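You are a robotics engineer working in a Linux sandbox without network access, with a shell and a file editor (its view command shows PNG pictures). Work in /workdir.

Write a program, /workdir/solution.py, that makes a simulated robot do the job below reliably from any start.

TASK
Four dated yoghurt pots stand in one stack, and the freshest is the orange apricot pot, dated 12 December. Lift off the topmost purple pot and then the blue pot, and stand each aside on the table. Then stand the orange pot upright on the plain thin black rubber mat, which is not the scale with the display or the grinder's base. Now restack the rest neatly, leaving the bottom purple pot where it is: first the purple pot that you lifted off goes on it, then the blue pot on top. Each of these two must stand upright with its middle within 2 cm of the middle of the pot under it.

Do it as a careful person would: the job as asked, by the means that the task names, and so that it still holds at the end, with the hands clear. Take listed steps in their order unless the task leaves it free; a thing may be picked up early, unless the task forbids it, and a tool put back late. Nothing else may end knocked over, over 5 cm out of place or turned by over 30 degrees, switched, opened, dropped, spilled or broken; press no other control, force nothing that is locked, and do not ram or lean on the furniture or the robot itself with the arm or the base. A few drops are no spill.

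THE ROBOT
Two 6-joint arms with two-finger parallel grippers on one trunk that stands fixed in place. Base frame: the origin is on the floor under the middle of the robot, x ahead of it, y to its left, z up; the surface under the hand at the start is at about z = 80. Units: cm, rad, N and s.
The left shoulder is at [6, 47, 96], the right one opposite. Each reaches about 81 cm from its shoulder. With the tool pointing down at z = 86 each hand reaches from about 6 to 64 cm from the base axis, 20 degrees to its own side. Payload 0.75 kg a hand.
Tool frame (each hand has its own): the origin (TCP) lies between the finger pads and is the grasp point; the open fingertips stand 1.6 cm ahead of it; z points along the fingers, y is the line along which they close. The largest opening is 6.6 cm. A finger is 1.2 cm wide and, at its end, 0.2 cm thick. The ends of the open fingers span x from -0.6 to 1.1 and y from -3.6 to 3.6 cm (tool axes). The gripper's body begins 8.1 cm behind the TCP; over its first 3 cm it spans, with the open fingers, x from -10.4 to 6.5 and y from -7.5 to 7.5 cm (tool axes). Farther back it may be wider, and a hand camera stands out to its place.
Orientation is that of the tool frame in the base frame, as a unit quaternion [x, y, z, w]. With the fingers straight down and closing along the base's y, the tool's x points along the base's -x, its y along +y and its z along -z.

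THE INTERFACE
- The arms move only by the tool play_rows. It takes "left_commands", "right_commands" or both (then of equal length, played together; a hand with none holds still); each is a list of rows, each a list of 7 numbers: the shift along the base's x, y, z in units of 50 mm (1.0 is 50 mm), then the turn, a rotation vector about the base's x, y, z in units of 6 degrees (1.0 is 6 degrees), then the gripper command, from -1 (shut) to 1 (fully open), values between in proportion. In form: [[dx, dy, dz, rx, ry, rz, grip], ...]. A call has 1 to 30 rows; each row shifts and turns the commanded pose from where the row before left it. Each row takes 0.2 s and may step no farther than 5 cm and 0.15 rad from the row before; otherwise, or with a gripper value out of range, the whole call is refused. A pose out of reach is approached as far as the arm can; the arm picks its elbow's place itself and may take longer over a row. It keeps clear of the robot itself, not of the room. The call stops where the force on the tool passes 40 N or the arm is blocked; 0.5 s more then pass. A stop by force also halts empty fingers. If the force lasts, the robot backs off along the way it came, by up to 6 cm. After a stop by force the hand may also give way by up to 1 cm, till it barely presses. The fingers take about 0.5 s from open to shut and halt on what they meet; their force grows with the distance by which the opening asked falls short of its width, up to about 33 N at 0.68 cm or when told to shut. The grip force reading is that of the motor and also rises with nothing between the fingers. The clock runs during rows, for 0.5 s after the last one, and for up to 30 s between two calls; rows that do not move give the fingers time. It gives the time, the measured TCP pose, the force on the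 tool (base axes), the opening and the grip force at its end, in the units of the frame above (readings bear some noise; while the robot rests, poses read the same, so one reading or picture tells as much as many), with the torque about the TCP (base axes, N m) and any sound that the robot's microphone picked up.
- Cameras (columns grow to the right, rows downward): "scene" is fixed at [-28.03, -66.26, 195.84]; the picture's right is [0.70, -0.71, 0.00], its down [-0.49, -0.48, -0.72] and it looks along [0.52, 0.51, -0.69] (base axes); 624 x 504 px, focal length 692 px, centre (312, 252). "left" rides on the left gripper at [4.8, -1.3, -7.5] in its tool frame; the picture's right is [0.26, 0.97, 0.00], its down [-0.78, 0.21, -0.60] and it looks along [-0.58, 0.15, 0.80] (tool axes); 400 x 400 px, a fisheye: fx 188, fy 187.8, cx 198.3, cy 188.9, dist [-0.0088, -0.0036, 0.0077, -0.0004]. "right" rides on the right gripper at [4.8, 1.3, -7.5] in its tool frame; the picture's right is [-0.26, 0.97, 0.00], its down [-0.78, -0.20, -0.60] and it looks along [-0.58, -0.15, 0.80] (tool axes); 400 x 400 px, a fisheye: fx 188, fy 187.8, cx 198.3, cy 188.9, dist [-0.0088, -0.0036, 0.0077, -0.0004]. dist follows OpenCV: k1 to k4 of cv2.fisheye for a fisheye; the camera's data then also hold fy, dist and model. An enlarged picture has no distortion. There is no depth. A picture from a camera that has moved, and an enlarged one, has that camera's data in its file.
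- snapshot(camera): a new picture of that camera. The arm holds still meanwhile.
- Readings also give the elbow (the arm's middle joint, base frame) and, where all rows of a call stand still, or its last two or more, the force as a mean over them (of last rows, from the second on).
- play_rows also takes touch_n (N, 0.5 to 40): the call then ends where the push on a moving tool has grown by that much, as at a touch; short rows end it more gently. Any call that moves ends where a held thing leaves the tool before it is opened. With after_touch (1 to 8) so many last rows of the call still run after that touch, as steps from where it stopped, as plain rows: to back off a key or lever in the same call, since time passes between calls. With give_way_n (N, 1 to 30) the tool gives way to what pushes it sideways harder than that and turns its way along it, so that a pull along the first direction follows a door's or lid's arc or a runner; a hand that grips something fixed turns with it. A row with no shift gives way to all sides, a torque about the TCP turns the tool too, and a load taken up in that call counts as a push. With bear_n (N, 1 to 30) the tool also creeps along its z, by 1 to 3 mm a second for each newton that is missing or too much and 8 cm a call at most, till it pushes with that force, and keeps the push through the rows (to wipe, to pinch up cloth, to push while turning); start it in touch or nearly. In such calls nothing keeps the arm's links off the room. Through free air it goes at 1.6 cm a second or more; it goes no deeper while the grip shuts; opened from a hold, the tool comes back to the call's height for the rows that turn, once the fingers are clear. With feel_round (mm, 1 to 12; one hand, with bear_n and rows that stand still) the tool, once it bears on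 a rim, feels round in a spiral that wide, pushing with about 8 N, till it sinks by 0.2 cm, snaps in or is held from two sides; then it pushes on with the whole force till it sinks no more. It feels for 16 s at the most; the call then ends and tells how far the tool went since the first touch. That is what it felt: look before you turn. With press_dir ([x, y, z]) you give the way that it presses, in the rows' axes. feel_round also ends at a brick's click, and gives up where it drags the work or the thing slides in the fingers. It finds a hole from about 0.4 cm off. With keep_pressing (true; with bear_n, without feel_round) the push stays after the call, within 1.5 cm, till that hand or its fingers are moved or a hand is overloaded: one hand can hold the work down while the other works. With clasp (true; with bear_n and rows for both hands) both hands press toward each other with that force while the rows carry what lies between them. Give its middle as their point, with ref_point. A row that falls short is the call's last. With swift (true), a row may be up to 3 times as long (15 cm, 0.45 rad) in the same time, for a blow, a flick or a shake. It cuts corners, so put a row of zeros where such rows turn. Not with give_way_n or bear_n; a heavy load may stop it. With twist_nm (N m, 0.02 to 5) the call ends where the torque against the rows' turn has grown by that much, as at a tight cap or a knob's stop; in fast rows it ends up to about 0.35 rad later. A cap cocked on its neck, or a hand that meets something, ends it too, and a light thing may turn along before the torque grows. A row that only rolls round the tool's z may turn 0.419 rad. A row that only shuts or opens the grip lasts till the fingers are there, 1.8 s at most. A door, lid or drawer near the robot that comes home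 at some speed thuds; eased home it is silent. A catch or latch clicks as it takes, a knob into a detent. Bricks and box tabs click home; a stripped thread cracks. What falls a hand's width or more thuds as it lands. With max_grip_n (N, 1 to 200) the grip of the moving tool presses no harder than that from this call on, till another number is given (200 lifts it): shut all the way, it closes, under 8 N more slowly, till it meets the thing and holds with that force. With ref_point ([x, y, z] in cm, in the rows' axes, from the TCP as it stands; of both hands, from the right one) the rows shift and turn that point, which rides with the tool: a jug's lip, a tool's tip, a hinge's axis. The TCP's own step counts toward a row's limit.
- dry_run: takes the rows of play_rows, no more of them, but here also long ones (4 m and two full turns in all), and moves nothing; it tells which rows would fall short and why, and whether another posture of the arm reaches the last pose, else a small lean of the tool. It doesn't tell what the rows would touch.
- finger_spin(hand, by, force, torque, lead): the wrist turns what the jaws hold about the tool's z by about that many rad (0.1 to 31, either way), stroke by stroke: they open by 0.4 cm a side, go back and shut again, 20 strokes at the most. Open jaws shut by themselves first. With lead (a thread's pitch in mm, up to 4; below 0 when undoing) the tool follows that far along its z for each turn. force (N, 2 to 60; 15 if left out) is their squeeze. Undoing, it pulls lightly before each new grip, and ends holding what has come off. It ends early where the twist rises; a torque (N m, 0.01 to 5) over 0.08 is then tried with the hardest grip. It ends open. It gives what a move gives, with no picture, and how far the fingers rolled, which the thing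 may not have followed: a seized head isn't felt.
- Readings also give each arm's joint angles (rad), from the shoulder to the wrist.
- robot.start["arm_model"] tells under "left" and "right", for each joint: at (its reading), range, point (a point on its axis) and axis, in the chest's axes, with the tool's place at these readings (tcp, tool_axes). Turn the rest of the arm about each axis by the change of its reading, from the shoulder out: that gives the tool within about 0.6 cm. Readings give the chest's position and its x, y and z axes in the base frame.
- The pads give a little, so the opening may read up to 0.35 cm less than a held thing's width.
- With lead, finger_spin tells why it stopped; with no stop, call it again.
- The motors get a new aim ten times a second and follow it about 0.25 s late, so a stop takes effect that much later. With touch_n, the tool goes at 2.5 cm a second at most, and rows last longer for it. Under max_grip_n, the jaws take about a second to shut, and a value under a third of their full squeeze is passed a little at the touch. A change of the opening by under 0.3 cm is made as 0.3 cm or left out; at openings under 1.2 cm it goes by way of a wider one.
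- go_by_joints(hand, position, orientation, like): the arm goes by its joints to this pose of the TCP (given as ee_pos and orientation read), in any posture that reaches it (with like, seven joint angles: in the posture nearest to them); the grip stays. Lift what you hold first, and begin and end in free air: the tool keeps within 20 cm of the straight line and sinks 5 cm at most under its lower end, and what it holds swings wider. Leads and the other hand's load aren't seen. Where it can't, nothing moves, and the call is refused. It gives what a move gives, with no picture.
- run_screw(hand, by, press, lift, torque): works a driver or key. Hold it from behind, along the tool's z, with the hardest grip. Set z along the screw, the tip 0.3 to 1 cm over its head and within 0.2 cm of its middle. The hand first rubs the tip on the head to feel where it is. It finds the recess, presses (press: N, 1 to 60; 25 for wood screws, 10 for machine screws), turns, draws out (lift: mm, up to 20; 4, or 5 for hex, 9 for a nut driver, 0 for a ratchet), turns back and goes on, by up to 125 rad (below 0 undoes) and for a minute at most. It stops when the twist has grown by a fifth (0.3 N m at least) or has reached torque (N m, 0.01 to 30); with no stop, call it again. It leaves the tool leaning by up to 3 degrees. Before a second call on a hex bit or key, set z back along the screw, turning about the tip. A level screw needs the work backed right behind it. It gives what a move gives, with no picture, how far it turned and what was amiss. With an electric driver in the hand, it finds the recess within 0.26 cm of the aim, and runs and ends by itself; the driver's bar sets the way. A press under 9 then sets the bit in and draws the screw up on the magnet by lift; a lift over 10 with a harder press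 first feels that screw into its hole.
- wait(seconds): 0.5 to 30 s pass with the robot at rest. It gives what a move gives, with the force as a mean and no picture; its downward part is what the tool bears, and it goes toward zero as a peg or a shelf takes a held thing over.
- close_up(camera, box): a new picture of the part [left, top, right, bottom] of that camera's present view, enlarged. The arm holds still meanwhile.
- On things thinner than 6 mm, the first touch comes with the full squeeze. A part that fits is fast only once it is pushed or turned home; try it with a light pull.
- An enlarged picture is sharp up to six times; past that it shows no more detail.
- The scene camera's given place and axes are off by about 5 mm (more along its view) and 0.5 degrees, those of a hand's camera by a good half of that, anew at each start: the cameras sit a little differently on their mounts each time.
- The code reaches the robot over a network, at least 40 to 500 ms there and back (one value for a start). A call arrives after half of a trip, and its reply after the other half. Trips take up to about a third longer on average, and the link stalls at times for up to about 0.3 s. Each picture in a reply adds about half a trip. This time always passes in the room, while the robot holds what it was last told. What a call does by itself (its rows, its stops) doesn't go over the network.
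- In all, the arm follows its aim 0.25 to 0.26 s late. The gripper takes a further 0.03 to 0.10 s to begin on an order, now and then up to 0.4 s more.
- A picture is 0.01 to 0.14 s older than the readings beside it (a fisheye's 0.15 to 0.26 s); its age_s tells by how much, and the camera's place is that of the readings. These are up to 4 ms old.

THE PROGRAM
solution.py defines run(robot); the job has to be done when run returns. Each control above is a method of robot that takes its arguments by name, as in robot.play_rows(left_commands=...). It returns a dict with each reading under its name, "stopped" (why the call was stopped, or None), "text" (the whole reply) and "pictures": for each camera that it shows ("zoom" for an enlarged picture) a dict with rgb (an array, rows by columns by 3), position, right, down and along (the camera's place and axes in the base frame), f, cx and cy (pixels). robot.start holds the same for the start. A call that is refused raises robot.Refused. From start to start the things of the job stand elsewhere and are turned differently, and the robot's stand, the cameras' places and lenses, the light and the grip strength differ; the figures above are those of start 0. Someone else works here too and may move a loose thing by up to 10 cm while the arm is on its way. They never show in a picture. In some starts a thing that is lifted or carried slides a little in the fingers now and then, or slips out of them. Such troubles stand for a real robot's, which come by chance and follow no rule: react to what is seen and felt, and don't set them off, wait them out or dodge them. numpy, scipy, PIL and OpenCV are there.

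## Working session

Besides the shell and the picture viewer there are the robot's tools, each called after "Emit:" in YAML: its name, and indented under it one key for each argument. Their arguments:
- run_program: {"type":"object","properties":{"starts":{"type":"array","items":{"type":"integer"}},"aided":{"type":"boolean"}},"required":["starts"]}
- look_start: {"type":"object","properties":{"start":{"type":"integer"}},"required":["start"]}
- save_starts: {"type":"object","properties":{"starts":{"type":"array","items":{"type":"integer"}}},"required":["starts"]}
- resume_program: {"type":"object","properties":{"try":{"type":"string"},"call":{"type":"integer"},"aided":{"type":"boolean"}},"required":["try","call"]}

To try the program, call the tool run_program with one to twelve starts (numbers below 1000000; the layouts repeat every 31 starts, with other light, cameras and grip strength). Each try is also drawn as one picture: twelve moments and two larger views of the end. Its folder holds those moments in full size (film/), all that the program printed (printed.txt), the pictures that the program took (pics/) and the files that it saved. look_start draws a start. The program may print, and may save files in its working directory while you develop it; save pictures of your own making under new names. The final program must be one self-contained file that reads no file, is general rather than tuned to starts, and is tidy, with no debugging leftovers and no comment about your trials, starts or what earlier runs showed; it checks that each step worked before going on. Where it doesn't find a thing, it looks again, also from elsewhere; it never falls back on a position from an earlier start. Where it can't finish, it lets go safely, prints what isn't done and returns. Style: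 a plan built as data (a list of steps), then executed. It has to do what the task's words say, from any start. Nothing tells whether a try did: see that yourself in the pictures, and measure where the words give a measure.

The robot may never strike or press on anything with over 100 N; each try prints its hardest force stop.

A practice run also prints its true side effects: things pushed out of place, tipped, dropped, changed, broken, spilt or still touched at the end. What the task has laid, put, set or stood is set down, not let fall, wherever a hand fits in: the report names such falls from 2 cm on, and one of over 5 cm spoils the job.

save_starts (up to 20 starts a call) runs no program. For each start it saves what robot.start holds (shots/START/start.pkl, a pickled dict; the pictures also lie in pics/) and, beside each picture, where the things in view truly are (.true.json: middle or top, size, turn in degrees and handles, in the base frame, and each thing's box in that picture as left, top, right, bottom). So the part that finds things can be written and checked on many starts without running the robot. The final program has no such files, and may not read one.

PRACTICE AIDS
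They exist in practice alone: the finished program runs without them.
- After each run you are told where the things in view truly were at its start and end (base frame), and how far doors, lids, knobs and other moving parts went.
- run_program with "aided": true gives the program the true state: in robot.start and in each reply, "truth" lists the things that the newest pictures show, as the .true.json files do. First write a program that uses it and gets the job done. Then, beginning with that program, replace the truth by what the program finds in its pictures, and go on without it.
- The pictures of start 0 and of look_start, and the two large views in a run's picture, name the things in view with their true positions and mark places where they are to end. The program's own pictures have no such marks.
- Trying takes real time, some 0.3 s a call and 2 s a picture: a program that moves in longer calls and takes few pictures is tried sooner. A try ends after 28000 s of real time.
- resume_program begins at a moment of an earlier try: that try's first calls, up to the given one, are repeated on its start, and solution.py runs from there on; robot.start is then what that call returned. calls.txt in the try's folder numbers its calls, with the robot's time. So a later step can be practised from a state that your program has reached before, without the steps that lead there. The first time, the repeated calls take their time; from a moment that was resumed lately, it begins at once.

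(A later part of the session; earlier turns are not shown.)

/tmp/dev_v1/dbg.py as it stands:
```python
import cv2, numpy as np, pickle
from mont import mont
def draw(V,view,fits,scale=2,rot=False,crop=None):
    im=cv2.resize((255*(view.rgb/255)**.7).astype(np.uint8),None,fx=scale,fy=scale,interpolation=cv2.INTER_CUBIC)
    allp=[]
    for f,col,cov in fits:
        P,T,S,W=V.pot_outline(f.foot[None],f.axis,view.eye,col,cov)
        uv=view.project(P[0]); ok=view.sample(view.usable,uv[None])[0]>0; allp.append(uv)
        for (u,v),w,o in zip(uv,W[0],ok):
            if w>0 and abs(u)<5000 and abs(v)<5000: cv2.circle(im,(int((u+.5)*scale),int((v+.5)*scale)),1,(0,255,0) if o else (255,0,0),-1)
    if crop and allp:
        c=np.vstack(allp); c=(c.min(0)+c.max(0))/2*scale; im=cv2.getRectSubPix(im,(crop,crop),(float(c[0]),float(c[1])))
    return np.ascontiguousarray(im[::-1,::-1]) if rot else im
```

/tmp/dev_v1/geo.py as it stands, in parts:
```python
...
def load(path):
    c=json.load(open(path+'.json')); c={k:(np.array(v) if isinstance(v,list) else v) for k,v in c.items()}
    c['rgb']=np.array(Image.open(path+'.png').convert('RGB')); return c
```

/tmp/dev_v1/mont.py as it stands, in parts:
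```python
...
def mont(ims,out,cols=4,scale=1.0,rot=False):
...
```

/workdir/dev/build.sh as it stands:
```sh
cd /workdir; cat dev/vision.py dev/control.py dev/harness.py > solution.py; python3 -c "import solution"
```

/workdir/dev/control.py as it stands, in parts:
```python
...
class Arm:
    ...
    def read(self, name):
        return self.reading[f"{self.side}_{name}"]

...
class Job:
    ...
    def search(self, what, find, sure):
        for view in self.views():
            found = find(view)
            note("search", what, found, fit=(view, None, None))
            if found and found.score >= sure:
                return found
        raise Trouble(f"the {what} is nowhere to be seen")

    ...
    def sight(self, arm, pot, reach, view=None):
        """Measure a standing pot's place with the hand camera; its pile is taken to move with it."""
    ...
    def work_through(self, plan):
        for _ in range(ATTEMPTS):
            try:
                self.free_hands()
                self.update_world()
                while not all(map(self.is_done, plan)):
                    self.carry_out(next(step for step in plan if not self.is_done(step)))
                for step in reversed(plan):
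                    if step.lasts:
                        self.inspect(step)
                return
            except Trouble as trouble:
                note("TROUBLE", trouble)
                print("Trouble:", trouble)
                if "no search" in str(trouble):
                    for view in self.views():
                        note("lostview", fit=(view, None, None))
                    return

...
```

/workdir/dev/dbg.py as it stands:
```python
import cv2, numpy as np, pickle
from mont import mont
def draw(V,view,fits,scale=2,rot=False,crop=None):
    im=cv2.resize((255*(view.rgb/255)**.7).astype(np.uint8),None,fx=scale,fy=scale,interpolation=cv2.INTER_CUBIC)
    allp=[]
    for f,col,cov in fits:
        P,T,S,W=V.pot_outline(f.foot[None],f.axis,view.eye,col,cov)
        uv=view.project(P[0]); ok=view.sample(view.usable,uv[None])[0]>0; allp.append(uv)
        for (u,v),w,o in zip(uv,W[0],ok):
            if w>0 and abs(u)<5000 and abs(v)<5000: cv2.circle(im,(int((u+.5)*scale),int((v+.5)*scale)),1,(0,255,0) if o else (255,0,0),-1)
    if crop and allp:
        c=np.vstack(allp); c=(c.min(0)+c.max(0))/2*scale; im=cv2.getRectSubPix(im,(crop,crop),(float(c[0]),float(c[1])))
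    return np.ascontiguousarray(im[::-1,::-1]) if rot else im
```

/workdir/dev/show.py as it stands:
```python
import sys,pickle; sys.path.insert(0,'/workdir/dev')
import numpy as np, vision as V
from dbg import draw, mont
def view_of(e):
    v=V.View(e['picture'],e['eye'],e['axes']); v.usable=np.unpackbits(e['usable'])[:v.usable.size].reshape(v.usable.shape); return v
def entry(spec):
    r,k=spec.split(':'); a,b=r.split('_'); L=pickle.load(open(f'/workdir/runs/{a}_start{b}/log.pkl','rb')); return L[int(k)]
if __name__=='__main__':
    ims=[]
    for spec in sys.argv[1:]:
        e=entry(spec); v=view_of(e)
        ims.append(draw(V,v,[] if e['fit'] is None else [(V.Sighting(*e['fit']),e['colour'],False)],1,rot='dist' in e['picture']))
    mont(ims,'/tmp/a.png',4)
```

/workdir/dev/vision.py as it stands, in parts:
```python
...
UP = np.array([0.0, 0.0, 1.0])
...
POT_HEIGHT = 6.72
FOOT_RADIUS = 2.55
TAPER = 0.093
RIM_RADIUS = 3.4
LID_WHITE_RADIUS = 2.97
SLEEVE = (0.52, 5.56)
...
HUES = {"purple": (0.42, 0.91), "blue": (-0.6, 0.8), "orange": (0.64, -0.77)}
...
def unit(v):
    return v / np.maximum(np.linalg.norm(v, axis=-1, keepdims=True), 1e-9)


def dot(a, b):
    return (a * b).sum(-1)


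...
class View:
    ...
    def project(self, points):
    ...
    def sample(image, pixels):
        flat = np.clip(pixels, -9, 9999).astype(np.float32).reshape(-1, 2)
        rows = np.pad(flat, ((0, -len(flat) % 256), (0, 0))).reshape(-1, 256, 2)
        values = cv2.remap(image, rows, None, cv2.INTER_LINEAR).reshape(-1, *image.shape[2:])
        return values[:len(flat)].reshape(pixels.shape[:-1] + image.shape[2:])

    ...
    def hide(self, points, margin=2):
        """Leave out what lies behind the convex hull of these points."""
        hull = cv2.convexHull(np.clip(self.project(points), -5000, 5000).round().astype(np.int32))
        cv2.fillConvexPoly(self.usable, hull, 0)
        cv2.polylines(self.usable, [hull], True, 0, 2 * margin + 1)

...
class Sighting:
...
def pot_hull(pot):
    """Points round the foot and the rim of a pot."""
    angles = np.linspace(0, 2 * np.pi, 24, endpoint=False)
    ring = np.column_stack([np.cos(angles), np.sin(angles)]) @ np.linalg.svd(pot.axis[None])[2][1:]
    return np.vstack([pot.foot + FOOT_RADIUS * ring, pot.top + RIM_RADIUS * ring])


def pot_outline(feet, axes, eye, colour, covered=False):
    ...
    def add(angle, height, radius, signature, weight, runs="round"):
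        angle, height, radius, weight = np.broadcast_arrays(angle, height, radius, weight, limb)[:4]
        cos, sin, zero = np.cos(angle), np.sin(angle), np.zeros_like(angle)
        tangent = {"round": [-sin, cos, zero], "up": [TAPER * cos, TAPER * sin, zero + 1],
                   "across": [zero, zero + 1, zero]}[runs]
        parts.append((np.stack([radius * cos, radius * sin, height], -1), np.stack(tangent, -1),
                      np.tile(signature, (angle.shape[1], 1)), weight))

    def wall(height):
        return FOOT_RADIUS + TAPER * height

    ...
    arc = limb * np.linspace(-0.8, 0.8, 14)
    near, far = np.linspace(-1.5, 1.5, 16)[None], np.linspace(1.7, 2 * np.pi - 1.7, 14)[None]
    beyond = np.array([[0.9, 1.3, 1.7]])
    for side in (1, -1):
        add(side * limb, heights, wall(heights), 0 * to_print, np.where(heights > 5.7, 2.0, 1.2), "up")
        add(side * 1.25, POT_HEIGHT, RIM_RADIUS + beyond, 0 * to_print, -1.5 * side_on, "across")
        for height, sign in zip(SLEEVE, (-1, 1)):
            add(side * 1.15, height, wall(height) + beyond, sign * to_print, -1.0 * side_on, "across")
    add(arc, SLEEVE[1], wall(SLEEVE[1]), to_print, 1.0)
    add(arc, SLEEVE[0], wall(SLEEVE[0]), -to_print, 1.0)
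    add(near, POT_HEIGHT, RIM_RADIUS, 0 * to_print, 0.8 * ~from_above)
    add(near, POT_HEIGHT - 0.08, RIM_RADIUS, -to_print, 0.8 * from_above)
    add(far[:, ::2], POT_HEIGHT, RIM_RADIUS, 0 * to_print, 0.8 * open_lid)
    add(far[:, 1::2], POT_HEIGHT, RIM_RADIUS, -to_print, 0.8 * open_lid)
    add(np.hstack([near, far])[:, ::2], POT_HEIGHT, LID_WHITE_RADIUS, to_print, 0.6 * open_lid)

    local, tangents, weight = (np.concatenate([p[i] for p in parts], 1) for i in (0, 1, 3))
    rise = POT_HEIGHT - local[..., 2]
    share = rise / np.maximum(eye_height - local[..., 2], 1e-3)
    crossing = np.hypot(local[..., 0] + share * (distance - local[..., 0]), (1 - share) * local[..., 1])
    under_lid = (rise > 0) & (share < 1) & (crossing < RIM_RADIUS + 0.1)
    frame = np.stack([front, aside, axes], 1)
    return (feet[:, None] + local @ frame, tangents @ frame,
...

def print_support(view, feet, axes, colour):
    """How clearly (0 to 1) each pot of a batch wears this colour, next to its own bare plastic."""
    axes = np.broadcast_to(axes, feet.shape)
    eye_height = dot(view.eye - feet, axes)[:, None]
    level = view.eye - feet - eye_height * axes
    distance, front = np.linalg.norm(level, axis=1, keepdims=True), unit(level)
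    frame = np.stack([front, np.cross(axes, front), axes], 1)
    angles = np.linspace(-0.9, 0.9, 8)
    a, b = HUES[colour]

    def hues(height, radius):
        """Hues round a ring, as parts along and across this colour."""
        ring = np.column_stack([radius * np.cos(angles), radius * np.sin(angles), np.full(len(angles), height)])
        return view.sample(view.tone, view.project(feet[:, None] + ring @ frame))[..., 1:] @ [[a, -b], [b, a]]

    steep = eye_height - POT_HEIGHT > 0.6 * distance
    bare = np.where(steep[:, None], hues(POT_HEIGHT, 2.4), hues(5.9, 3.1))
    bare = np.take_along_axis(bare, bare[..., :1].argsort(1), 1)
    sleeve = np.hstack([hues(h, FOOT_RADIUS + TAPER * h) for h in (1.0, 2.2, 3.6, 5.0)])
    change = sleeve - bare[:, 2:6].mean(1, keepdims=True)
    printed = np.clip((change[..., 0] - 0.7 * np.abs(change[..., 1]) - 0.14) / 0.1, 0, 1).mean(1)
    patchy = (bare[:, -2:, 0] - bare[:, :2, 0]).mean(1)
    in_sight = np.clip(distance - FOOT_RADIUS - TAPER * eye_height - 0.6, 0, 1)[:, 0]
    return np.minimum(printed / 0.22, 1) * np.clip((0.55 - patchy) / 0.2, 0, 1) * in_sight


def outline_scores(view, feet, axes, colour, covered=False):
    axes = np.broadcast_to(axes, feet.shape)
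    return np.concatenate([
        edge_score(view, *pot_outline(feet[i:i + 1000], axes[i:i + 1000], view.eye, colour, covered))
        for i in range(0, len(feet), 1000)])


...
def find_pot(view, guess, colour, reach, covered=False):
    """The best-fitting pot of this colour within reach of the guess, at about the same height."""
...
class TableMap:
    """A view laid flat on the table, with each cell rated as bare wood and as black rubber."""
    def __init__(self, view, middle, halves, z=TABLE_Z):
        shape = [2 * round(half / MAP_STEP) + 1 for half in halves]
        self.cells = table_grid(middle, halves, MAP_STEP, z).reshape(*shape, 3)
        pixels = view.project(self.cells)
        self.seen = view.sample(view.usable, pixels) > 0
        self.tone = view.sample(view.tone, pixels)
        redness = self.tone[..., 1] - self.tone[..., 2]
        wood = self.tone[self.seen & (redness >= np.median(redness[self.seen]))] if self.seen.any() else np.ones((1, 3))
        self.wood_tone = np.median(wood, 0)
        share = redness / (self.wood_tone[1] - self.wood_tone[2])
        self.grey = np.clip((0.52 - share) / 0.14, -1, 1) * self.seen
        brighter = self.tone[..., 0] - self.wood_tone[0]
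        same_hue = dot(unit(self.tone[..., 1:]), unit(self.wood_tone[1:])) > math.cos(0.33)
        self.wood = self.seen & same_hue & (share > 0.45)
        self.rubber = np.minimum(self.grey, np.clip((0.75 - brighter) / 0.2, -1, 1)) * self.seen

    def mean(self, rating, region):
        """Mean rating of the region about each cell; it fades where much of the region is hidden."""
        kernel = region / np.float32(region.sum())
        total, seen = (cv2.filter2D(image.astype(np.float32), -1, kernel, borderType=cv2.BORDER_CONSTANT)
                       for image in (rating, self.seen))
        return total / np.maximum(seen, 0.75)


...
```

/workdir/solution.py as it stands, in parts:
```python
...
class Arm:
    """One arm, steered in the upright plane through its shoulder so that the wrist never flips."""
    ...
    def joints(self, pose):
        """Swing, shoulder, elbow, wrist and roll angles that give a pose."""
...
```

```bash
cd /workdir; cat > dev/track.py <<'E'
import sys,re
# print STEP/TROUBLE/gap lines and truth lines whenever the set of resting pots changes
prev=None
for l in open(f'/workdir/runs/{sys.argv[1].replace("_","_start")}/notes.txt'):
    if 'truth' in l:
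        P=re.findall(r'([ty])\[([^\]]*)\]/(\d+)',l); s=' '.join(f'{b}/{c}' for a,b,c in P if a=='y')
        if s!=prev: print(l.split('   ')[0],s)
        prev=s
    elif re.search('STEP|TROUB|INSP| gap [0-9.]+ [0-9]',l): print(l[:110].rstrip())
E
python3 dev/track.py 012_16 | sed -n '/orange/,+9p' | head -24; python3 dev/track.py 012_22 | sed -n '/STEP.*orange/,+14p'; sed -n '/^\[277 /,/^\[300 /p' runs/012_start16/notes.txt | grep -v -e TEXT -e miss | cut -c1-175 | head -14
```

```text
[77 104s] STEP Step(pot='orange', onto='mat', lasts=True)
[91 125s] gap 5.59 9.30
[93 127s] 44.1,10.0,92.9/1 49.8,21.6,83.4/0 56.0,33.6,83.4/0 44.0,10.0,83.4/0
[95 130s] 41.9,6.8,95.7/1 49.8,21.6,83.4/0 56.0,33.6,83.4/0 44.0,10.0,83.4/0
[98 136s] 51.2,-3.8,87.2/0 49.8,21.6,83.4/0 56.0,33.6,83.4/0 44.0,10.0,83.4/0
[106 144s] 51.5,-4.4,84.0/1 49.8,21.6,83.4/0 56.0,33.6,83.4/0 44.0,10.0,83.4/0
[113 154s] 51.6,-4.4,84.0/0 49.8,21.6,83.4/0 56.0,33.6,83.4/0 43.0,11.3,83.4/0
[113 154s] STEP Step(pot='upper purple', onto='bottom purple', lasts=True)
[124 173s] gap 5.59 9.50
[126 175s] 49.9,21.7,86.8/1 51.6,-4.4,84.0/0 56.0,33.6,83.4/0 43.0,11.3,83.4/0
[277 391s] INSPECT Step(pot='orange', onto='mat', lasts=True)
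[281 399s] TROUBLE the left arm was stopped: stopped in row 2 (left hand): the force on the tool passed its li
[285 408s] STEP Step(pot='orange', onto='mat', lasts=True)
[288 414s] 43.2,10.7,90.1/0 51.6,-4.4,84.0/0 37.8,14.4,83.5/4 43.3,11.1,83.4/0
[297 427s] gap 5.57 9.30
[300 431s] 43.2,10.7,90.1/0 51.5,-4.3,87.6/2 37.8,14.4,83.5/4 43.3,11.1,83.4/0
[303 436s] 41.2,-13.0,96.6/1 43.2,10.7,90.1/0 37.8,14.4,83.5/4 43.3,11.1,83.4/0
[306 441s] 43.2,10.7,90.1/0 51.4,-3.0,87.2/0 37.8,14.4,83.5/4 43.3,11.1,83.4/0
[316 450s] 43.2,10.7,90.1/0 51.6,-2.9,84.0/0 37.8,14.4,83.5/4 43.3,11.1,83.4/0
[323 461s] 43.2,10.7,90.1/0 51.6,-3.0,84.0/0 37.8,14.4,83.5/4 43.3,11.1,83.4/0
[79 101s] STEP Step(pot='orange', onto='mat', lasts=True)
[91 119s] gap 5.59 9.90
[94 122s] 44.0,9.8,93.7/1 51.9,23.6,83.4/0 56.6,35.4,83.4/0 44.0,10.0,83.4/0
[96 125s] 36.9,4.4,95.7/1 51.9,23.6,83.4/0 56.6,35.4,83.4/0 44.0,10.0,83.4/0
[99 130s] 44.3,-8.3,87.1/1 51.9,23.6,83.4/0 56.6,35.4,83.4/0 44.0,10.0,83.4/0
[107 137s] 44.4,-8.6,84.0/1 51.9,23.6,83.4/0 56.6,35.4,83.4/0 44.0,10.0,83.4/0
[113 146s] 44.5,-8.6,84.0/0 51.9,23.6,83.4/0 56.6,35.4,83.4/0 43.9,10.7,83.4/0
[113 146s] STEP Step(pot='upper purple', onto='bottom purple', lasts=True)
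[124 164s] gap 5.61 10.10
[126 166s] 51.9,23.4,86.7/0 44.5,-8.6,84.0/0 56.6,35.4,83.4/0 43.9,10.7,83.4/0
[129 171s] 39.7,14.1,95.4/1 44.5,-8.6,84.0/0 56.6,35.4,83.4/0 43.9,10.7,83.4/0
[131 176s] 43.8,10.5,93.6/1 44.5,-8.6,84.0/0 56.6,35.4,83.4/0 43.9,10.7,83.4/0
[133 179s] 44.0,10.5,91.7/2 44.5,-8.6,84.0/0 56.6,35.4,83.4/0 43.9,10.7,83.4/0
[140 186s] 44.3,10.8,90.1/0 44.5,-8.6,84.0/0 56.6,35.4,83.4/0 43.9,10.7,83.4/0
[145 193s] STEP Step(pot='blue', onto='upper purple', lasts=True)
[277 391s]    truth t[51.0,-3.5,80.3]/0 y[42.8,10.6,96.8]/0 y[43.2,10.9,90.1]/0 y[51.6,-4.4,84.0]/0 y[43.0,11.3,83.4]/0
[277 391s] #111 sight 3.50 upper purple d [ 0.36  0.09 -0.23] at [43.73 11.6  86.37] lean [-0.26 -0.04] 0.63
[277 391s] #112 below 0.48 0.67 1.73
[277 391s] INSPECT Step(pot='orange', onto='mat', lasts=True)
[278 394s]   glide left to [ -0.76  42.26 104.33   0.6    0.  ] lead [-0.19  2.54 -2.02  0.53] err [ 0.14  0.03 -0.07 -0.28 -0.18]
[279 396s]   glide left to [ -0.84  57.16 104.33   0.84   0.  ] lead [ 0.   -0.5  -2.64  0.51] err [ 0.26 -0.13 -0.2   0.3  -0.21]
[280 398s]   glide left to [-0.84 57.16 95.91  0.84  0.  ] lead [-0.58 -4.35  2.75  1.19] err [ 0.25  0.94  3.66 -5.14  3.15]
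[281 399s] STOPPED stopped in row 2 (left hand): the force on the tool passed its limit at 40 N (the readings are from after the stop); the commanded pose is now the measured 
[281 399s] TROUBLE the left arm was stopped: stopped in row 2 (left hand): the force on the tool passed its limit at 40 N (the readings are from after the stop); the commanded
[282 401s]   glide left to [ -0.84  57.86 104.33   0.77   0.1 ] lead [-0.    3.45  0.36  0.09] err [ 0.    0.34 -1.83  1.71 -0.95]
[283 402s]   glide left to [ -0.84  57.86 104.33   0.77   0.1 ] lead [-0.01  3.44  1.   -0.16] err [ 0.    0.08  0.25 -0.23 -0.3 ]
[284 407s]   glide left to [ -0.    24.09 115.88   1.56   0.05] lead [ 0.74  2.37  3.73 -1.31] err [-0.18 -0.23  1.03 -1.37  0.1 ]
[285 408s] STEP Step(pot='orange', onto='mat', lasts=True)
[286 413s]   glide right to [ 0.76 51.43 99.6   0.84  0.  ] lead [ 0.15  0.33 -0.43 -0.72] err [-0.12 -0.21 -0.44  0.84 -0.21]
```

```bash
cd /workdir; cat > dev/t11.py <<'E'
import sys,glob,pickle; sys.path.insert(0,'/workdir/dev')
import numpy as np
np.set_printoptions(precision=2,suppress=True,linewidth=200)
F=[]
for run in sorted(glob.glob('runs/01[12]_*')):
    for e in pickle.load(open(run+'/log.pkl','rb')):
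        r=e['reading']
        if r and e['line'].startswith(('sight','spot','mat','below')):
            for s in('left','right'):
                if s+'_contact_force' in r: F.append(r[s+'_contact_force'])
F=np.array(F); print(np.percentile(np.linalg.norm(F,axis=1),[50,90,99,100]),np.percentile(F[:,2],[0,1,50,99,100]))
import solution as S
class R: start=pickle.load(open(sorted(glob.glob('shots/*/start.pkl'))[0],'rb'))
a=S.Arm(R,'left'); print(a.links,a.shoulder)
for z in (83.3,84,90,96.7,103.5):
    print(z,[(r,round(float(a.joints([0,r,z,S.PITCH,0])[3]),2)) for r in range(34,78,4)])
print([(r,round(float(a.joints([0,r,90,S.PITCH,0])[2]),2)) for r in range(60,82,2)])
E
PYTHONPATH=. python3 dev/t11.py; python3 -c "
from PIL import Image
import glob
f=sorted(glob.glob('runs/012_start22/film/*'));print(f)
ims=[Image.open(x).convert('RGB') for x in (f[3],f[5])]
W=Image.new('RGB',(1400,700))
for i,m in enumerate(ims): W.paste(m.crop((100,100,400,400)).point(lambda v:int(255*(v/255)**.6)).resize((700,700),Image.BICUBIC),(700*i,0))
W.save('/tmp/a.png')"
```

```text
[ 5.05 15.76 19.36 21.46] [-13.7  -11.74   0.     8.1   10.4 ]
['runs/012_start22/film/00_0s.png', 'runs/012_start22/film/01_11s.png', 'runs/012_start22/film/02_35s.png', 'runs/012_start22/film/03_52s.png', 'runs/012_start22/film/04_70s.png', 'runs/012_start22/film/05_89s.png', 'runs/012_start22/film/06_112s.png', 'runs/012_start22/film/07_136s.png', 'runs/012_start22/film/08_162s.png', 'runs/012_start22/film/09_191s.png', 'runs/012_start22/film/10_242s.png', 'runs/012_start22/film/11_283s.png']Traceback (most recent call last):
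  File "/workdir/dev/t11.py", line 12, in <module>
    import solution as S
  File "/workdir/solution.py", line 6, in <module>
    import cv2
ModuleNotFoundError: No module named 'cv2'
```

View /tmp/a.png

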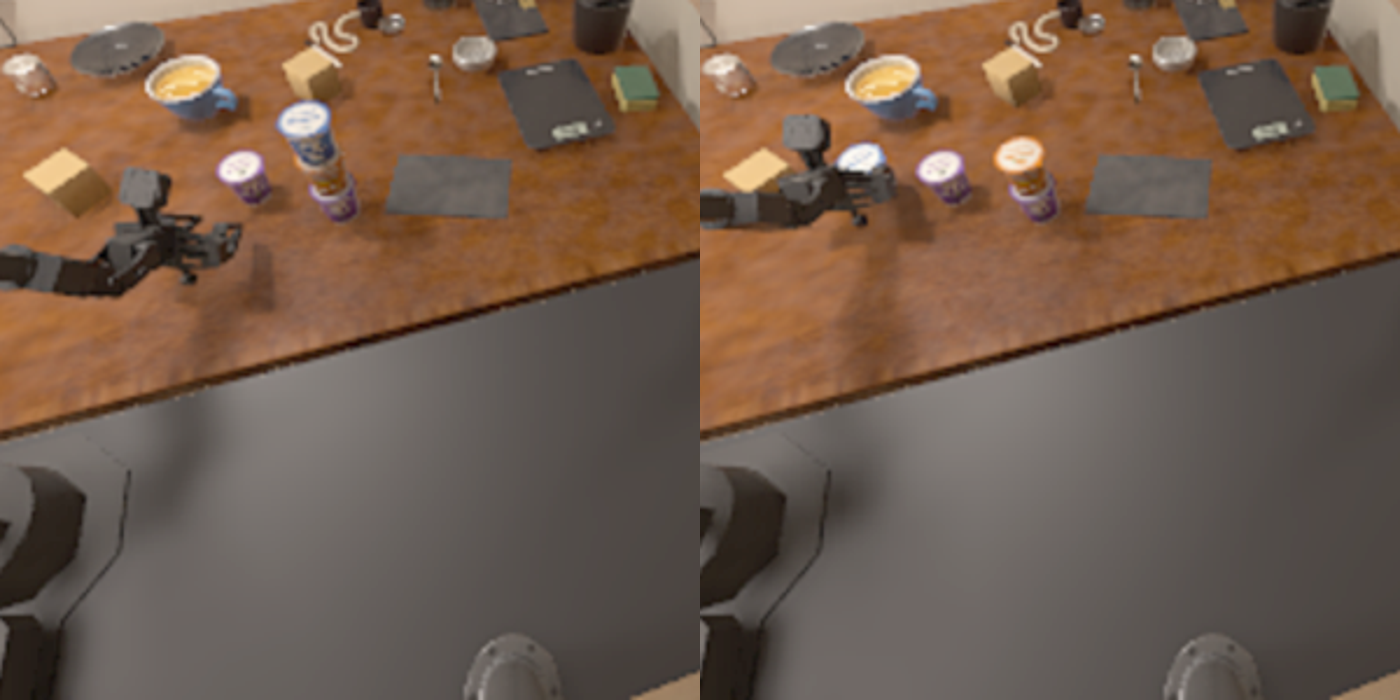

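```bash
cd /workdir; sed -i "s#^import solution#sys.path.insert(0,'/workdir'); import solution#" dev/t11.py; python3 dev/t11.py; cat > dev/t12.py <<'E'
# tones of wood vs box in table maps
import sys,glob,time,pickle; sys.path.insert(0,'/workdir/dev')
from show import *
from vision import *
np.set_printoptions(precision=2,suppress=True,linewidth=200)
ims=[]
for run in sorted(glob.glob('runs/012_*'))[::2]:
    L=pickle.load(open(run+'/log.pkl','rb')); e=[e for e in L if e['line'].startswith('spot')][1]; v=view_of(e)
    m=TableMap(v,np.array([50,28,80.]),(26,26),80.)
    rgb=v.sample(v.rgb,v.project(m.cells))*m.seen[...,None]
    hue=np.arctan2(-m.tone[...,2],m.tone[...,1])-np.arctan2(-m.wood_tone[2],m.wood_tone[1])
    ims+=[cv2.resize(x[::-1,::-1].astype(np.uint8),None,fx=2.5,fy=2.5,interpolation=0) for x in (rgb,np.repeat(np.clip(128+hue*300,0,255)[...,None],3,2)*m.seen[...,None],np.repeat(255*m.wood[...,None],3,2))]
mont(ims,'/tmp/a.png',6)
E
python3 dev/t12.py
```

```text
[ 5.05 15.76 19.36 21.46] [-13.7  -11.74   0.     8.1   10.4 ]
[30.58 30.   19.98] [ 6. 47. 96.]
83.3 [(34, -0.8), (38, -0.71), (42, -0.62), (46, -0.54), (50, -0.45), (54, -0.36), (58, -0.27), (62, -0.17), (66, -0.06), (70, 0.07), (74, 0.24)]
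84 [(34, -0.76), (38, -0.68), (42, -0.6), (46, -0.52), (50, -0.43), (54, -0.35), (58, -0.25), (62, -0.16), (66, -0.05), (70, 0.08), (74, 0.25)]
90 [(34, -0.41), (38, -0.39), (42, -0.35), (46, -0.3), (50, -0.25), (54, -0.18), (58, -0.1), (62, -0.02), (66, 0.08), (70, 0.2), (74, 0.37)]
96.7 [(34, -0.05), (38, -0.08), (42, -0.08), (46, -0.06), (50, -0.02), (54, 0.02), (58, 0.08), (62, 0.16), (66, 0.25), (70, 0.36), (74, 0.54)]
103.5 [(34, 0.26), (38, 0.21), (42, 0.19), (46, 0.19), (50, 0.2), (54, 0.24), (58, 0.29), (62, 0.35), (66, 0.44), (70, 0.56), (74, 0.83)]
[(60, 1.53), (62, 1.43), (64, 1.33), (66, 1.22), (68, 1.1), (70, 0.96), (72, 0.81), (74, 0.62), (76, 0.35), (78, 0.0), (80, 0.0)]
```

View /tmp/a.png

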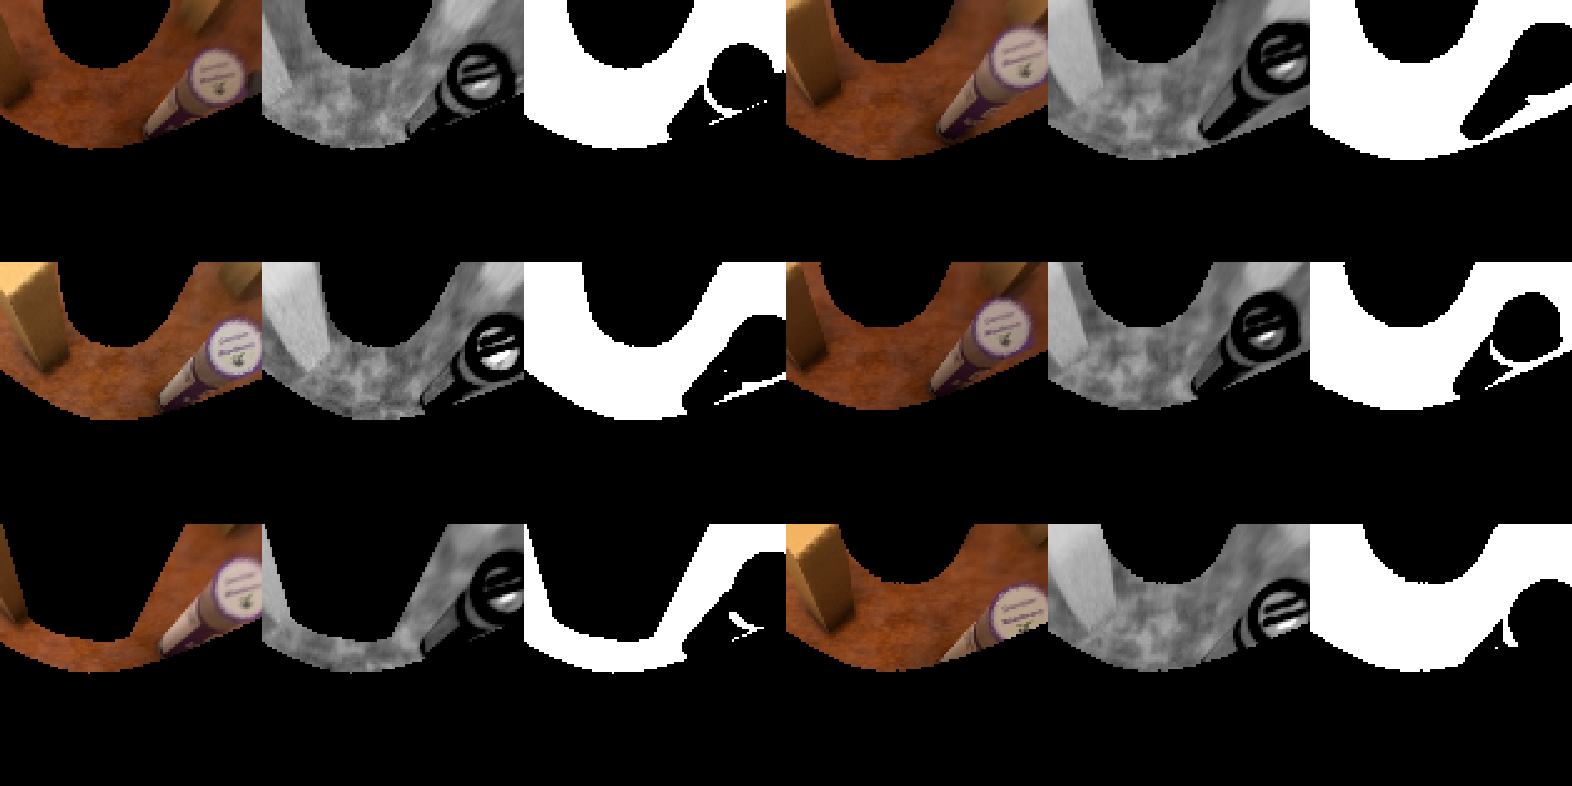

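```bash
cd /workdir; cat > dev/t12.py <<'E'
import sys,glob,time,pickle; sys.path.insert(0,'/workdir/dev')
from show import *
from vision import *
np.set_printoptions(precision=2,suppress=True,linewidth=200)
ims=[]
for run in ['runs/012_start16','runs/012_start26','runs/012_start27']:
  L=pickle.load(open(run+'/log.pkl','rb')); E=[e for e in L if e['line'].startswith('lostview')]
  for e in (E[2],E[5]):
    v=view_of(e)
    m=TableMap(v,np.array([50,28,80.]),(26,26),80.)
    rgb=v.sample(v.rgb,v.project(m.cells))*m.seen[...,None]
    t=cv2.GaussianBlur(m.tone,(0,0),1.0)
    hue=np.arctan2(-t[...,2],t[...,1])-np.arctan2(-m.wood_tone[2],m.wood_tone[1])
    rg=t[...,1]/m.wood_tone[1]
    print(m.wood_tone)
    g=lambda x: np.repeat(np.clip(x,0,255)[...,None],3,2)*m.seen[...,None]
    ims+=[cv2.resize(x[::-1,::-1].astype(np.uint8),None,fx=2.5,fy=2.5,interpolation=0) for x in (rgb,g(128+hue*600),g(128+(rg-1)*400))]
mont(ims,'/tmp/a.png',6)
E
python3 dev/t12.py
```

```text
[ 4.11  0.67 -0.69]
[ 4.09  0.67 -0.67]
[ 4.24  0.64 -0.69]
[ 4.17  0.64 -0.69]
[ 4.09  0.62 -0.66]
[ 4.11  0.63 -0.67]
```

View /tmp/a.png

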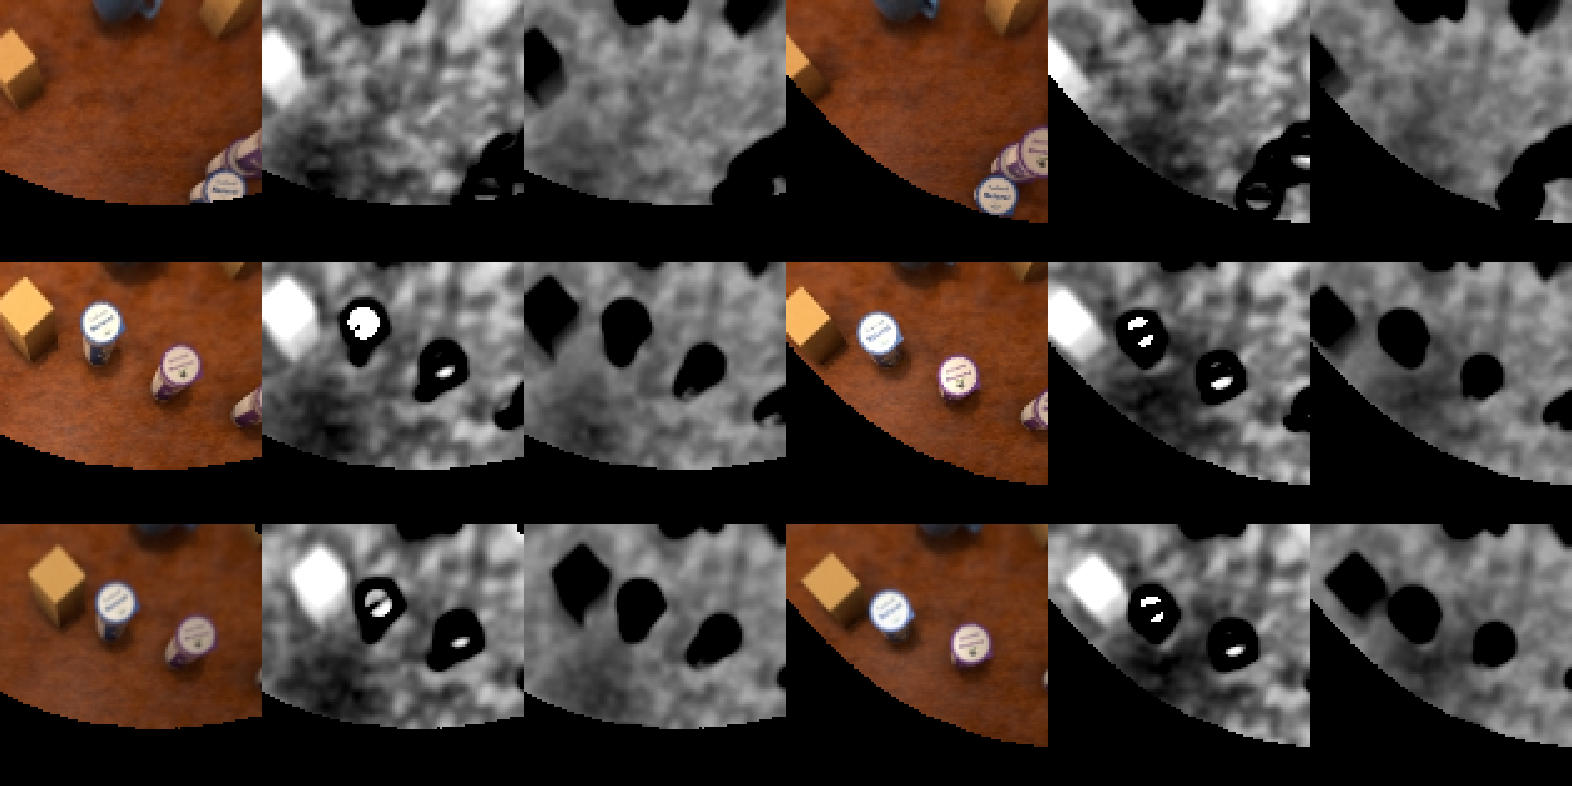

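```bash
cd /workdir; cp dev/vision.py /tmp/vision_old.py; python3 - <<'E'
p='dev/vision.py'; s=open(p).read()
a=s.index("def print_support"); b=s.index("def outline_scores")
s=s[:a]+'''def print_support(view, feet, axes, colour):
    """How clearly (0 to 1) each pot of a batch wears this colour, next to its own bare plastic."""
    axes = np.broadcast_to(axes, feet.shape)
    eye_height = dot(view.eye - feet, axes)[:, None]
    level = view.eye - feet - eye_height * axes
    distance, front = np.linalg.norm(level, axis=1, keepdims=True), unit(level)
    frame = np.stack([front, np.cross(axes, front), axes], 1)
    angles = np.linspace(-0.9, 0.9, 8)
    over_lid, out = eye_height - POT_HEIGHT, distance * np.cos(angles)
    a, b = HUES[colour]

    def ring(height, radius):
        """Hues round a ring, as parts along and across this colour, and whether they are in sight."""
        points = np.column_stack([radius * np.cos(angles), radius * np.sin(angles), np.full(len(angles), height)])
        pixels = view.project(feet[:, None] + points @ frame)
        facing = over_lid > 0.3 * distance if height == POT_HEIGHT else (
            (out > FOOT_RADIUS + TAPER * eye_height + 0.4)
            & (over_lid * (RIM_RADIUS - radius) < (POT_HEIGHT - height) * (out - RIM_RADIUS)))
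        return view.sample(view.tone, pixels)[..., 1:] @ [[a, -b], [b, a]], facing & (view.sample(view.usable, pixels) > 0)

    bare = np.where((over_lid > 0.6 * distance)[:, None], ring(POT_HEIGHT, 2.4)[0], ring(5.9, 3.1)[0])
    bare = np.take_along_axis(bare, bare[..., :1].argsort(1), 1)
    rings = [ring(h, FOOT_RADIUS + TAPER * h) for h in (0.68, 1.8, 3.2, 4.6, 5.4)] + [ring(POT_HEIGHT, 3.15)]
    hues, shown = map(np.hstack, zip(*rings))
    change = hues - bare[:, 2:6].mean(1, keepdims=True)
    printed = np.clip((change[..., 0] - 0.7 * np.abs(change[..., 1]) - 0.14) / 0.1, 0, 1)
    share = dot(printed, shown) / np.maximum(shown.sum(1), 16)
    patchy = (bare[:, -2:, 0] - bare[:, :2, 0]).mean(1)
    return np.minimum(share / 0.22, 1) * np.clip((0.55 - patchy) / 0.2, 0, 1)


'''+s[b:]
s=s.replace('''        same_hue = dot(unit(self.tone[..., 1:]), unit(self.wood_tone[1:])) > math.cos(0.33)
        self.wood = self.seen & same_hue & (share > 0.45)
''','''        self.wood = self.seen & (share > 0.45) & (self.tone[..., 1] > 0.76 * self.wood_tone[1])
''')
open(p,'w').write(s)
E
cat > dev/t13.py <<'E'
# measured vs true offset of held pot over the pot below
import sys,glob,time,pickle; sys.path.insert(0,'/workdir/dev')
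from show import *
from vision import *
np.set_printoptions(precision=2,suppress=True,linewidth=200)
rng=np.random.default_rng(0); R=[]
for run in sorted(glob.glob(sys.argv[1])):
    L=pickle.load(open(run+'/log.pkl','rb'))
    for k,e in enumerate(L):
        if e['line'].startswith(('sight 2.50','sight 2.00')) and L[k-1]['line'].startswith('held'):
            h=Sighting(*L[k-1]['fit']); old=Sighting(*e['fit']); v=view_of(e)
            T=np.array([t[1] for t in e['truth'] if t[0]=='yog']); th=T[np.linalg.norm(T-h.middle,axis=1).argmin()]
            tu=min((t for t in T if t[2]<th[2]-5),key=lambda t:np.linalg.norm(t-(th-[0,0,7])))
            true=th-tu
            guess=Sighting(h.middle-true-3.36*UP+rng.uniform(-.7,.7,3),unit(UP+rng.normal(0,.02,3)))
            f=find_pot(v,guess,e['colour'],2.5)
            err=lambda f:(h.foot-f.top)-(true-6.72*UP)
            R.append((np.linalg.norm(err(old)[:2]),np.linalg.norm(err(f)[:2]),err(f)[2],old.score,f.score,true[2]-6.72,np.degrees(f.lean)))
            if R[-1][1]>.5 or f.score<.45: print(run[-7:],k,np.array(R[-1]))
R=np.array(R)
for lo,hi in((-1,.5),(.5,2.3),(2.3,5)):
    m=(R[:,5]>lo)&(R[:,5]<=hi); print(lo,hi,m.sum(),'median',np.median(R[m],0),'max',R[m].max(0),'min',R[m].min(0))
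E
python3 dev/t13.py 'runs/012_*'
```

```text
start16 86 [ 1.44  0.68 -0.85  0.5   0.52  1.48  1.9 ]
start22 67 [ 0.32  0.72 -0.17  0.42  0.61  2.98  4.79]
-1 0.5 22 median [ 0.13  0.12 -0.05  0.68  0.68 -0.02  0.57] max [0.39 0.25 0.09 0.75 0.75 0.08 4.97] min [ 0.01  0.01 -0.28  0.47  0.55 -0.02  0.22]
0.5 2.3 24 median [ 0.11  0.11 -0.06  0.66  0.66  1.38  0.44] max [1.44 0.68 0.04 0.75 0.75 2.28 1.9 ] min [ 0.01  0.01 -0.85  0.43  0.52  0.88  0.13]
2.3 5 24 median [ 0.14  0.11 -0.08  0.63  0.63  3.08  0.65] max [1.07 0.72 0.14 0.77 0.77 3.58 4.79] min [ 0.01  0.01 -0.17  0.42  0.56  2.58  0.22]
```

```bash
cd /workdir; cat dev/t5.py; time python3 dev/t5.py 'runs/012_start2[24]' | tail -12
```

```text
import sys,glob,time; sys.path.insert(0,'/workdir/dev')
from show import *
from vision import *
from multiprocessing import Pool
cv2.setNumThreads(1)
np.set_printoptions(precision=1,suppress=True,linewidth=200)
def one(p):
    rng=np.random.default_rng(0); out=[]
    L=pickle.load(open(p,'rb'))
    for k,e in enumerate(L):
        if e['fit'] is None or e['line'].startswith('held') or not(e['fit'][2]<0.55 or k%2==0): continue
        v=view_of(e); f=Sighting(*e['fit']); far='far' in e['line']; f=find_pot(v,f,e['colour'],3.0); t=time.time()
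        g=Sighting(f.foot+rng.uniform(-1,1,3)*([4,4,1.5] if far else [1,1,.5]),unit(f.axis+rng.normal(0,.02,3)))
        r=find_pot(v,g,e['colour'],12 if far else 2.5); t=time.time()-t
        w=max(refine_pot(v,r,c).score for c in HUES if c!=e['colour'])
        w2=find_pot(v,Sighting(r.foot+8*unit(np.cross(UP,r.foot-v.eye))+2.5*UP,r.axis),e['colour'],2.5).score
        d=np.linalg.norm(r.middle-f.middle)
        if d>0.25 or r.score<0.48 or w2>.36: print(p[5:-8],k,e['line'][:16],'log %.2f ref %.2f new %.2f wrongcol %.2f empty %.2f'%(e['fit'][2],f.score,r.score,w,w2),r.middle-f.middle,flush=True)
        out.append((r.score,w,w2,d,t))
    return out
R=np.array(sum(Pool(2).map(one,sorted(glob.glob(sys.argv[1]+'/log.pkl'))),[])); print(len(R),np.percentile(R,[0,10,50,90,100],axis=0).round(2).tolist())
012_start24 56 sight 13.00 oran log 0.43 ref 0.44 new 0.43 wrongcol 0.08 empty -0.00 [ 0.  0. -0.]
012_start22 76 sight 13.00 oran log 0.38 ref 0.37 new 0.37 wrongcol 0.14 empty 0.17 [ 0.1  0.1 -0.2]
012_start24 99 sight 13.00 oran log 0.41 ref 0.40 new 0.40 wrongcol 0.03 empty 0.00 [ 0.  0. -0.]
57 [[0.37, 0.0, 0.0, 0.0, 0.54], [0.52, 0.0, -0.0, 0.0, 0.59], [0.61, 0.03, 0.0, 0.01, 0.7], [0.66, 0.3, 0.11, 0.07, 0.83], [0.69, 0.53, 0.22, 0.24, 1.04]]
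real	1m4.931s
user	1m50.345s
sys	0m1.486s
```

```bash
cd /workdir; grep -h "sight" runs/01[12]_*/notes.txt | awk '{print $NF, $5, $6, $7}' | sort -n | head -14 | tr '\n' ';'; python3 - <<'E'
import sys; sys.path.insert(0,'/workdir/dev')
from show import *
from vision import *
ims=[]
for spec in ['012_24:56','012_22:76','012_24:99','011_10:35']:
    e=entry(spec); v=view_of(e); f=Sighting(*e['fit'])
    print(spec,f.score,print_support(v,f.foot[None],f.axis,'orange'),outline_scores(v,f.foot[None],f.axis,'orange'))
    ims.append(draw(V,v,[(f,'orange',False)],4,True,400))
mont(ims,'/tmp/a.png',4)
E
```

```text
0.23 13.00 blue d;0.29 13.00 bottom purple;0.33 13.00 bottom purple;0.38 13.00 orange d;0.41 13.00 orange d;0.41 13.00 orange d;0.42 2.50 upper purple;0.43 13.00 orange d;0.43 13.00 orange d;0.43 13.00 orange d;0.43 2.50 upper purple;0.44 13.00 orange d;0.44 13.00 orange d;0.44 13.00 orange d;012_24:56 0.4334570915157899 [1.] [0.43345709]
012_22:76 0.37990076838137143 [1.] [0.37990077]
012_24:99 0.40603962483451805 [1.] [0.40603962]
011_10:35 0.43459646655653617 [1.] [0.43459647]
```

View /tmp/a.png

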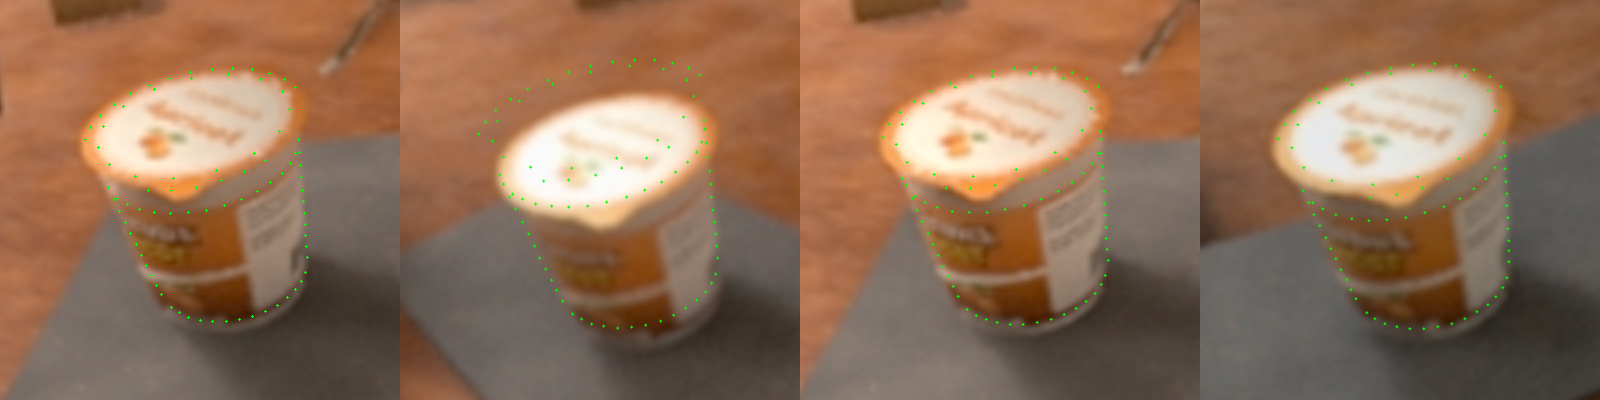

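```bash
cd /workdir; cat > dev/t14.py <<'E'
import sys,glob,time,importlib.util; sys.path.insert(0,'/workdir/dev')
from show import *
from multiprocessing import Pool
import cv2; cv2.setNumThreads(1)
np.set_printoptions(precision=2,suppress=True,linewidth=200)
src=open('/workdir/dev/vision.py').read()
def variant(name):
    s=src
    if name>='B':
        s=s.replace("LID_WHITE_RADIUS, to_print, 0.6","LID_WHITE_RADIUS, unit(to_print - [0.8, 0, 0]), 0.6")
        s=s.replace("add(near, POT_HEIGHT - 0.08, RIM_RADIUS, -to_print, 0.8 * from_above)","add(near[:, ::2], POT_HEIGHT - 0.08, RIM_RADIUS, -to_print, 0.8 * from_above)\n    add(near[:, 1::2], POT_HEIGHT - 0.08, RIM_RADIUS, 0 * to_print, 0.8 * from_above)")
    if name>='C':
        s=s.replace("wall(SLEEVE[1]), to_print, 1.0","wall(SLEEVE[1]), unit(to_print - [0.5, 0, 0]), 1.0").replace("wall(SLEEVE[0]), -to_print, 1.0","wall(SLEEVE[0]), -unit(to_print - [0.5, 0, 0]), 1.0")
    if name>='D':
        s=s.replace("np.hstack([near, far])[:, ::2], POT_HEIGHT, LID_WHITE_RADIUS, unit(to_print - [0.8, 0, 0]), 0.6","np.hstack([near, far])[:, ::2], POT_HEIGHT, LID_WHITE_RADIUS, unit(to_print - [0.8, 0, 0]), 1.3")
        s=s.replace("    add(far[:, 1::2], POT_HEIGHT, RIM_RADIUS, -to_print, 0.8 * open_lid)\n","")
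    import types; m=types.ModuleType('v'+name); sys.modules['v'+name]=m; exec(s,m.__dict__); return m
VS={n:variant(n) for n in sys.argv[2]}
def one(p):
    out=[]; L=pickle.load(open(p,'rb')); rng=np.random.default_rng(1)
    for k,e in enumerate(L):
        if not e['line'].startswith('sight 13') or (e['colour']!='orange' and k%3) or e['fit'][2]<.35: continue
        d=rng.uniform(-1,1,3)*[4,4,1.2]; row=[]
        for n,M in VS.items():
            v=view_of(e); v.__class__=M.View; f=M.Sighting(*e['fit'])
            cov='bottom' in e['line'] and False
            r=M.find_pot(v,M.Sighting(f.foot+d,M.UP),e['colour'],12)
            v.hide(M.pot_hull(r),4)
            w=M.find_pot(v,M.Sighting(f.foot+d,M.UP),e['colour'],12).score if e['colour']!='purple' else 0
            row.append((r.score,w,np.linalg.norm(r.middle-f.middle)))
        if max(x[2] for x in row)>.4: print(p[5:-8],k,np.array(row).ravel())
        out.append((e['colour']=='orange',row))
    return out
R=sum(Pool(2).map(one,sorted(glob.glob(sys.argv[1]+'/log.pkl'))),[])
for o in (True,False):
    A=np.array([r for c,r in R if c==o]); print('orange' if o else 'other',len(A))
    for i,n in enumerate(VS): print(' ',n,'true',np.percentile(A[:,i,0],[0,10,50]),'false',np.percentile(A[:,i,1],[50,90,100]))
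E
time python3 dev/t14.py 'runs/01[12]_*' ABCD
```

```text
012_start20 75 [0.51 0.11 0.48 0.51 0.11 0.51 0.49 0.14 0.49 0.6  0.19 0.57]
012_start24 33 [0.63 0.15 0.03 0.65 0.14 0.06 0.67 0.12 0.28 0.68 0.13 0.43]
012_start25 54 [0.66 0.03 0.01 0.69 0.05 0.05 0.72 0.06 0.34 0.73 0.05 0.43]
011_start7 36 [0.62 0.   0.05 0.64 0.   0.08 0.64 0.   0.29 0.65 0.   0.45]
012_start16 123 [0.48 0.15 0.12 0.49 0.16 0.44 0.49 0.17 0.27 0.62 0.13 0.42]
012_start22 76 [0.38 0.07 0.2  0.38 0.07 0.21 0.36 0.18 0.07 0.52 0.07 2.32]
012_start26 15 [0.59 0.21 0.01 0.61 0.24 0.1  0.66 0.19 0.79 0.67 0.18 1.02]
orange 47
  A true [0.38 0.43 0.49] false [0.16 0.28 0.37]
  B true [0.38 0.45 0.51] false [0.17 0.32 0.38]
  C true [0.36 0.43 0.51] false [0.22 0.35 0.43]
  D true [0.52 0.55 0.62] false [0.23 0.37 0.53]
other 28
  A true [0.51 0.59 0.63] false [0.   0.11 0.39]
  B true [0.55 0.61 0.66] false [0.   0.1  0.37]
  C true [0.61 0.64 0.68] false [0.   0.1  0.38]
  D true [0.63 0.65 0.69] false [0.   0.11 0.36]
real	4m30.095s
user	8m25.211s
sys	0m15.760s
```

```bash
cd /workdir; python3 - <<'E'
p='dev/t14.py'; s=open(p).read()
s=s.replace("if name>='C':","if name in 'CD':").replace("if max(x[2] for x in row)>.4:","if max(x[2] for x in row)>.6 or max(x[1] for x in row)>.4:")
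open(p,'w').write(s)
E
time python3 dev/t14.py 'runs/01[12]_*' DE
```

```text
012_start16 26 [0.71 0.42 0.03 0.7  0.4  0.01]
012_start16 37 [0.69 0.53 0.04 0.72 0.49 0.04]
012_start22 76 [0.52 0.07 2.32 0.54 0.07 2.13]
012_start26 15 [0.67 0.18 1.02 0.64 0.21 0.08]
012_start18 26 [0.67 0.45 0.05 0.66 0.4  0.03]
orange 47
  D true [0.52 0.55 0.62] false [0.23 0.37 0.53]
  E true [0.53 0.57 0.62] false [0.21 0.35 0.49]
other 28
  D true [0.63 0.65 0.69] false [0.   0.11 0.36]
  E true [0.58 0.62 0.69] false [0.   0.09 0.21]
real	2m41.354s
user	5m1.333s
sys	0m10.726s
```

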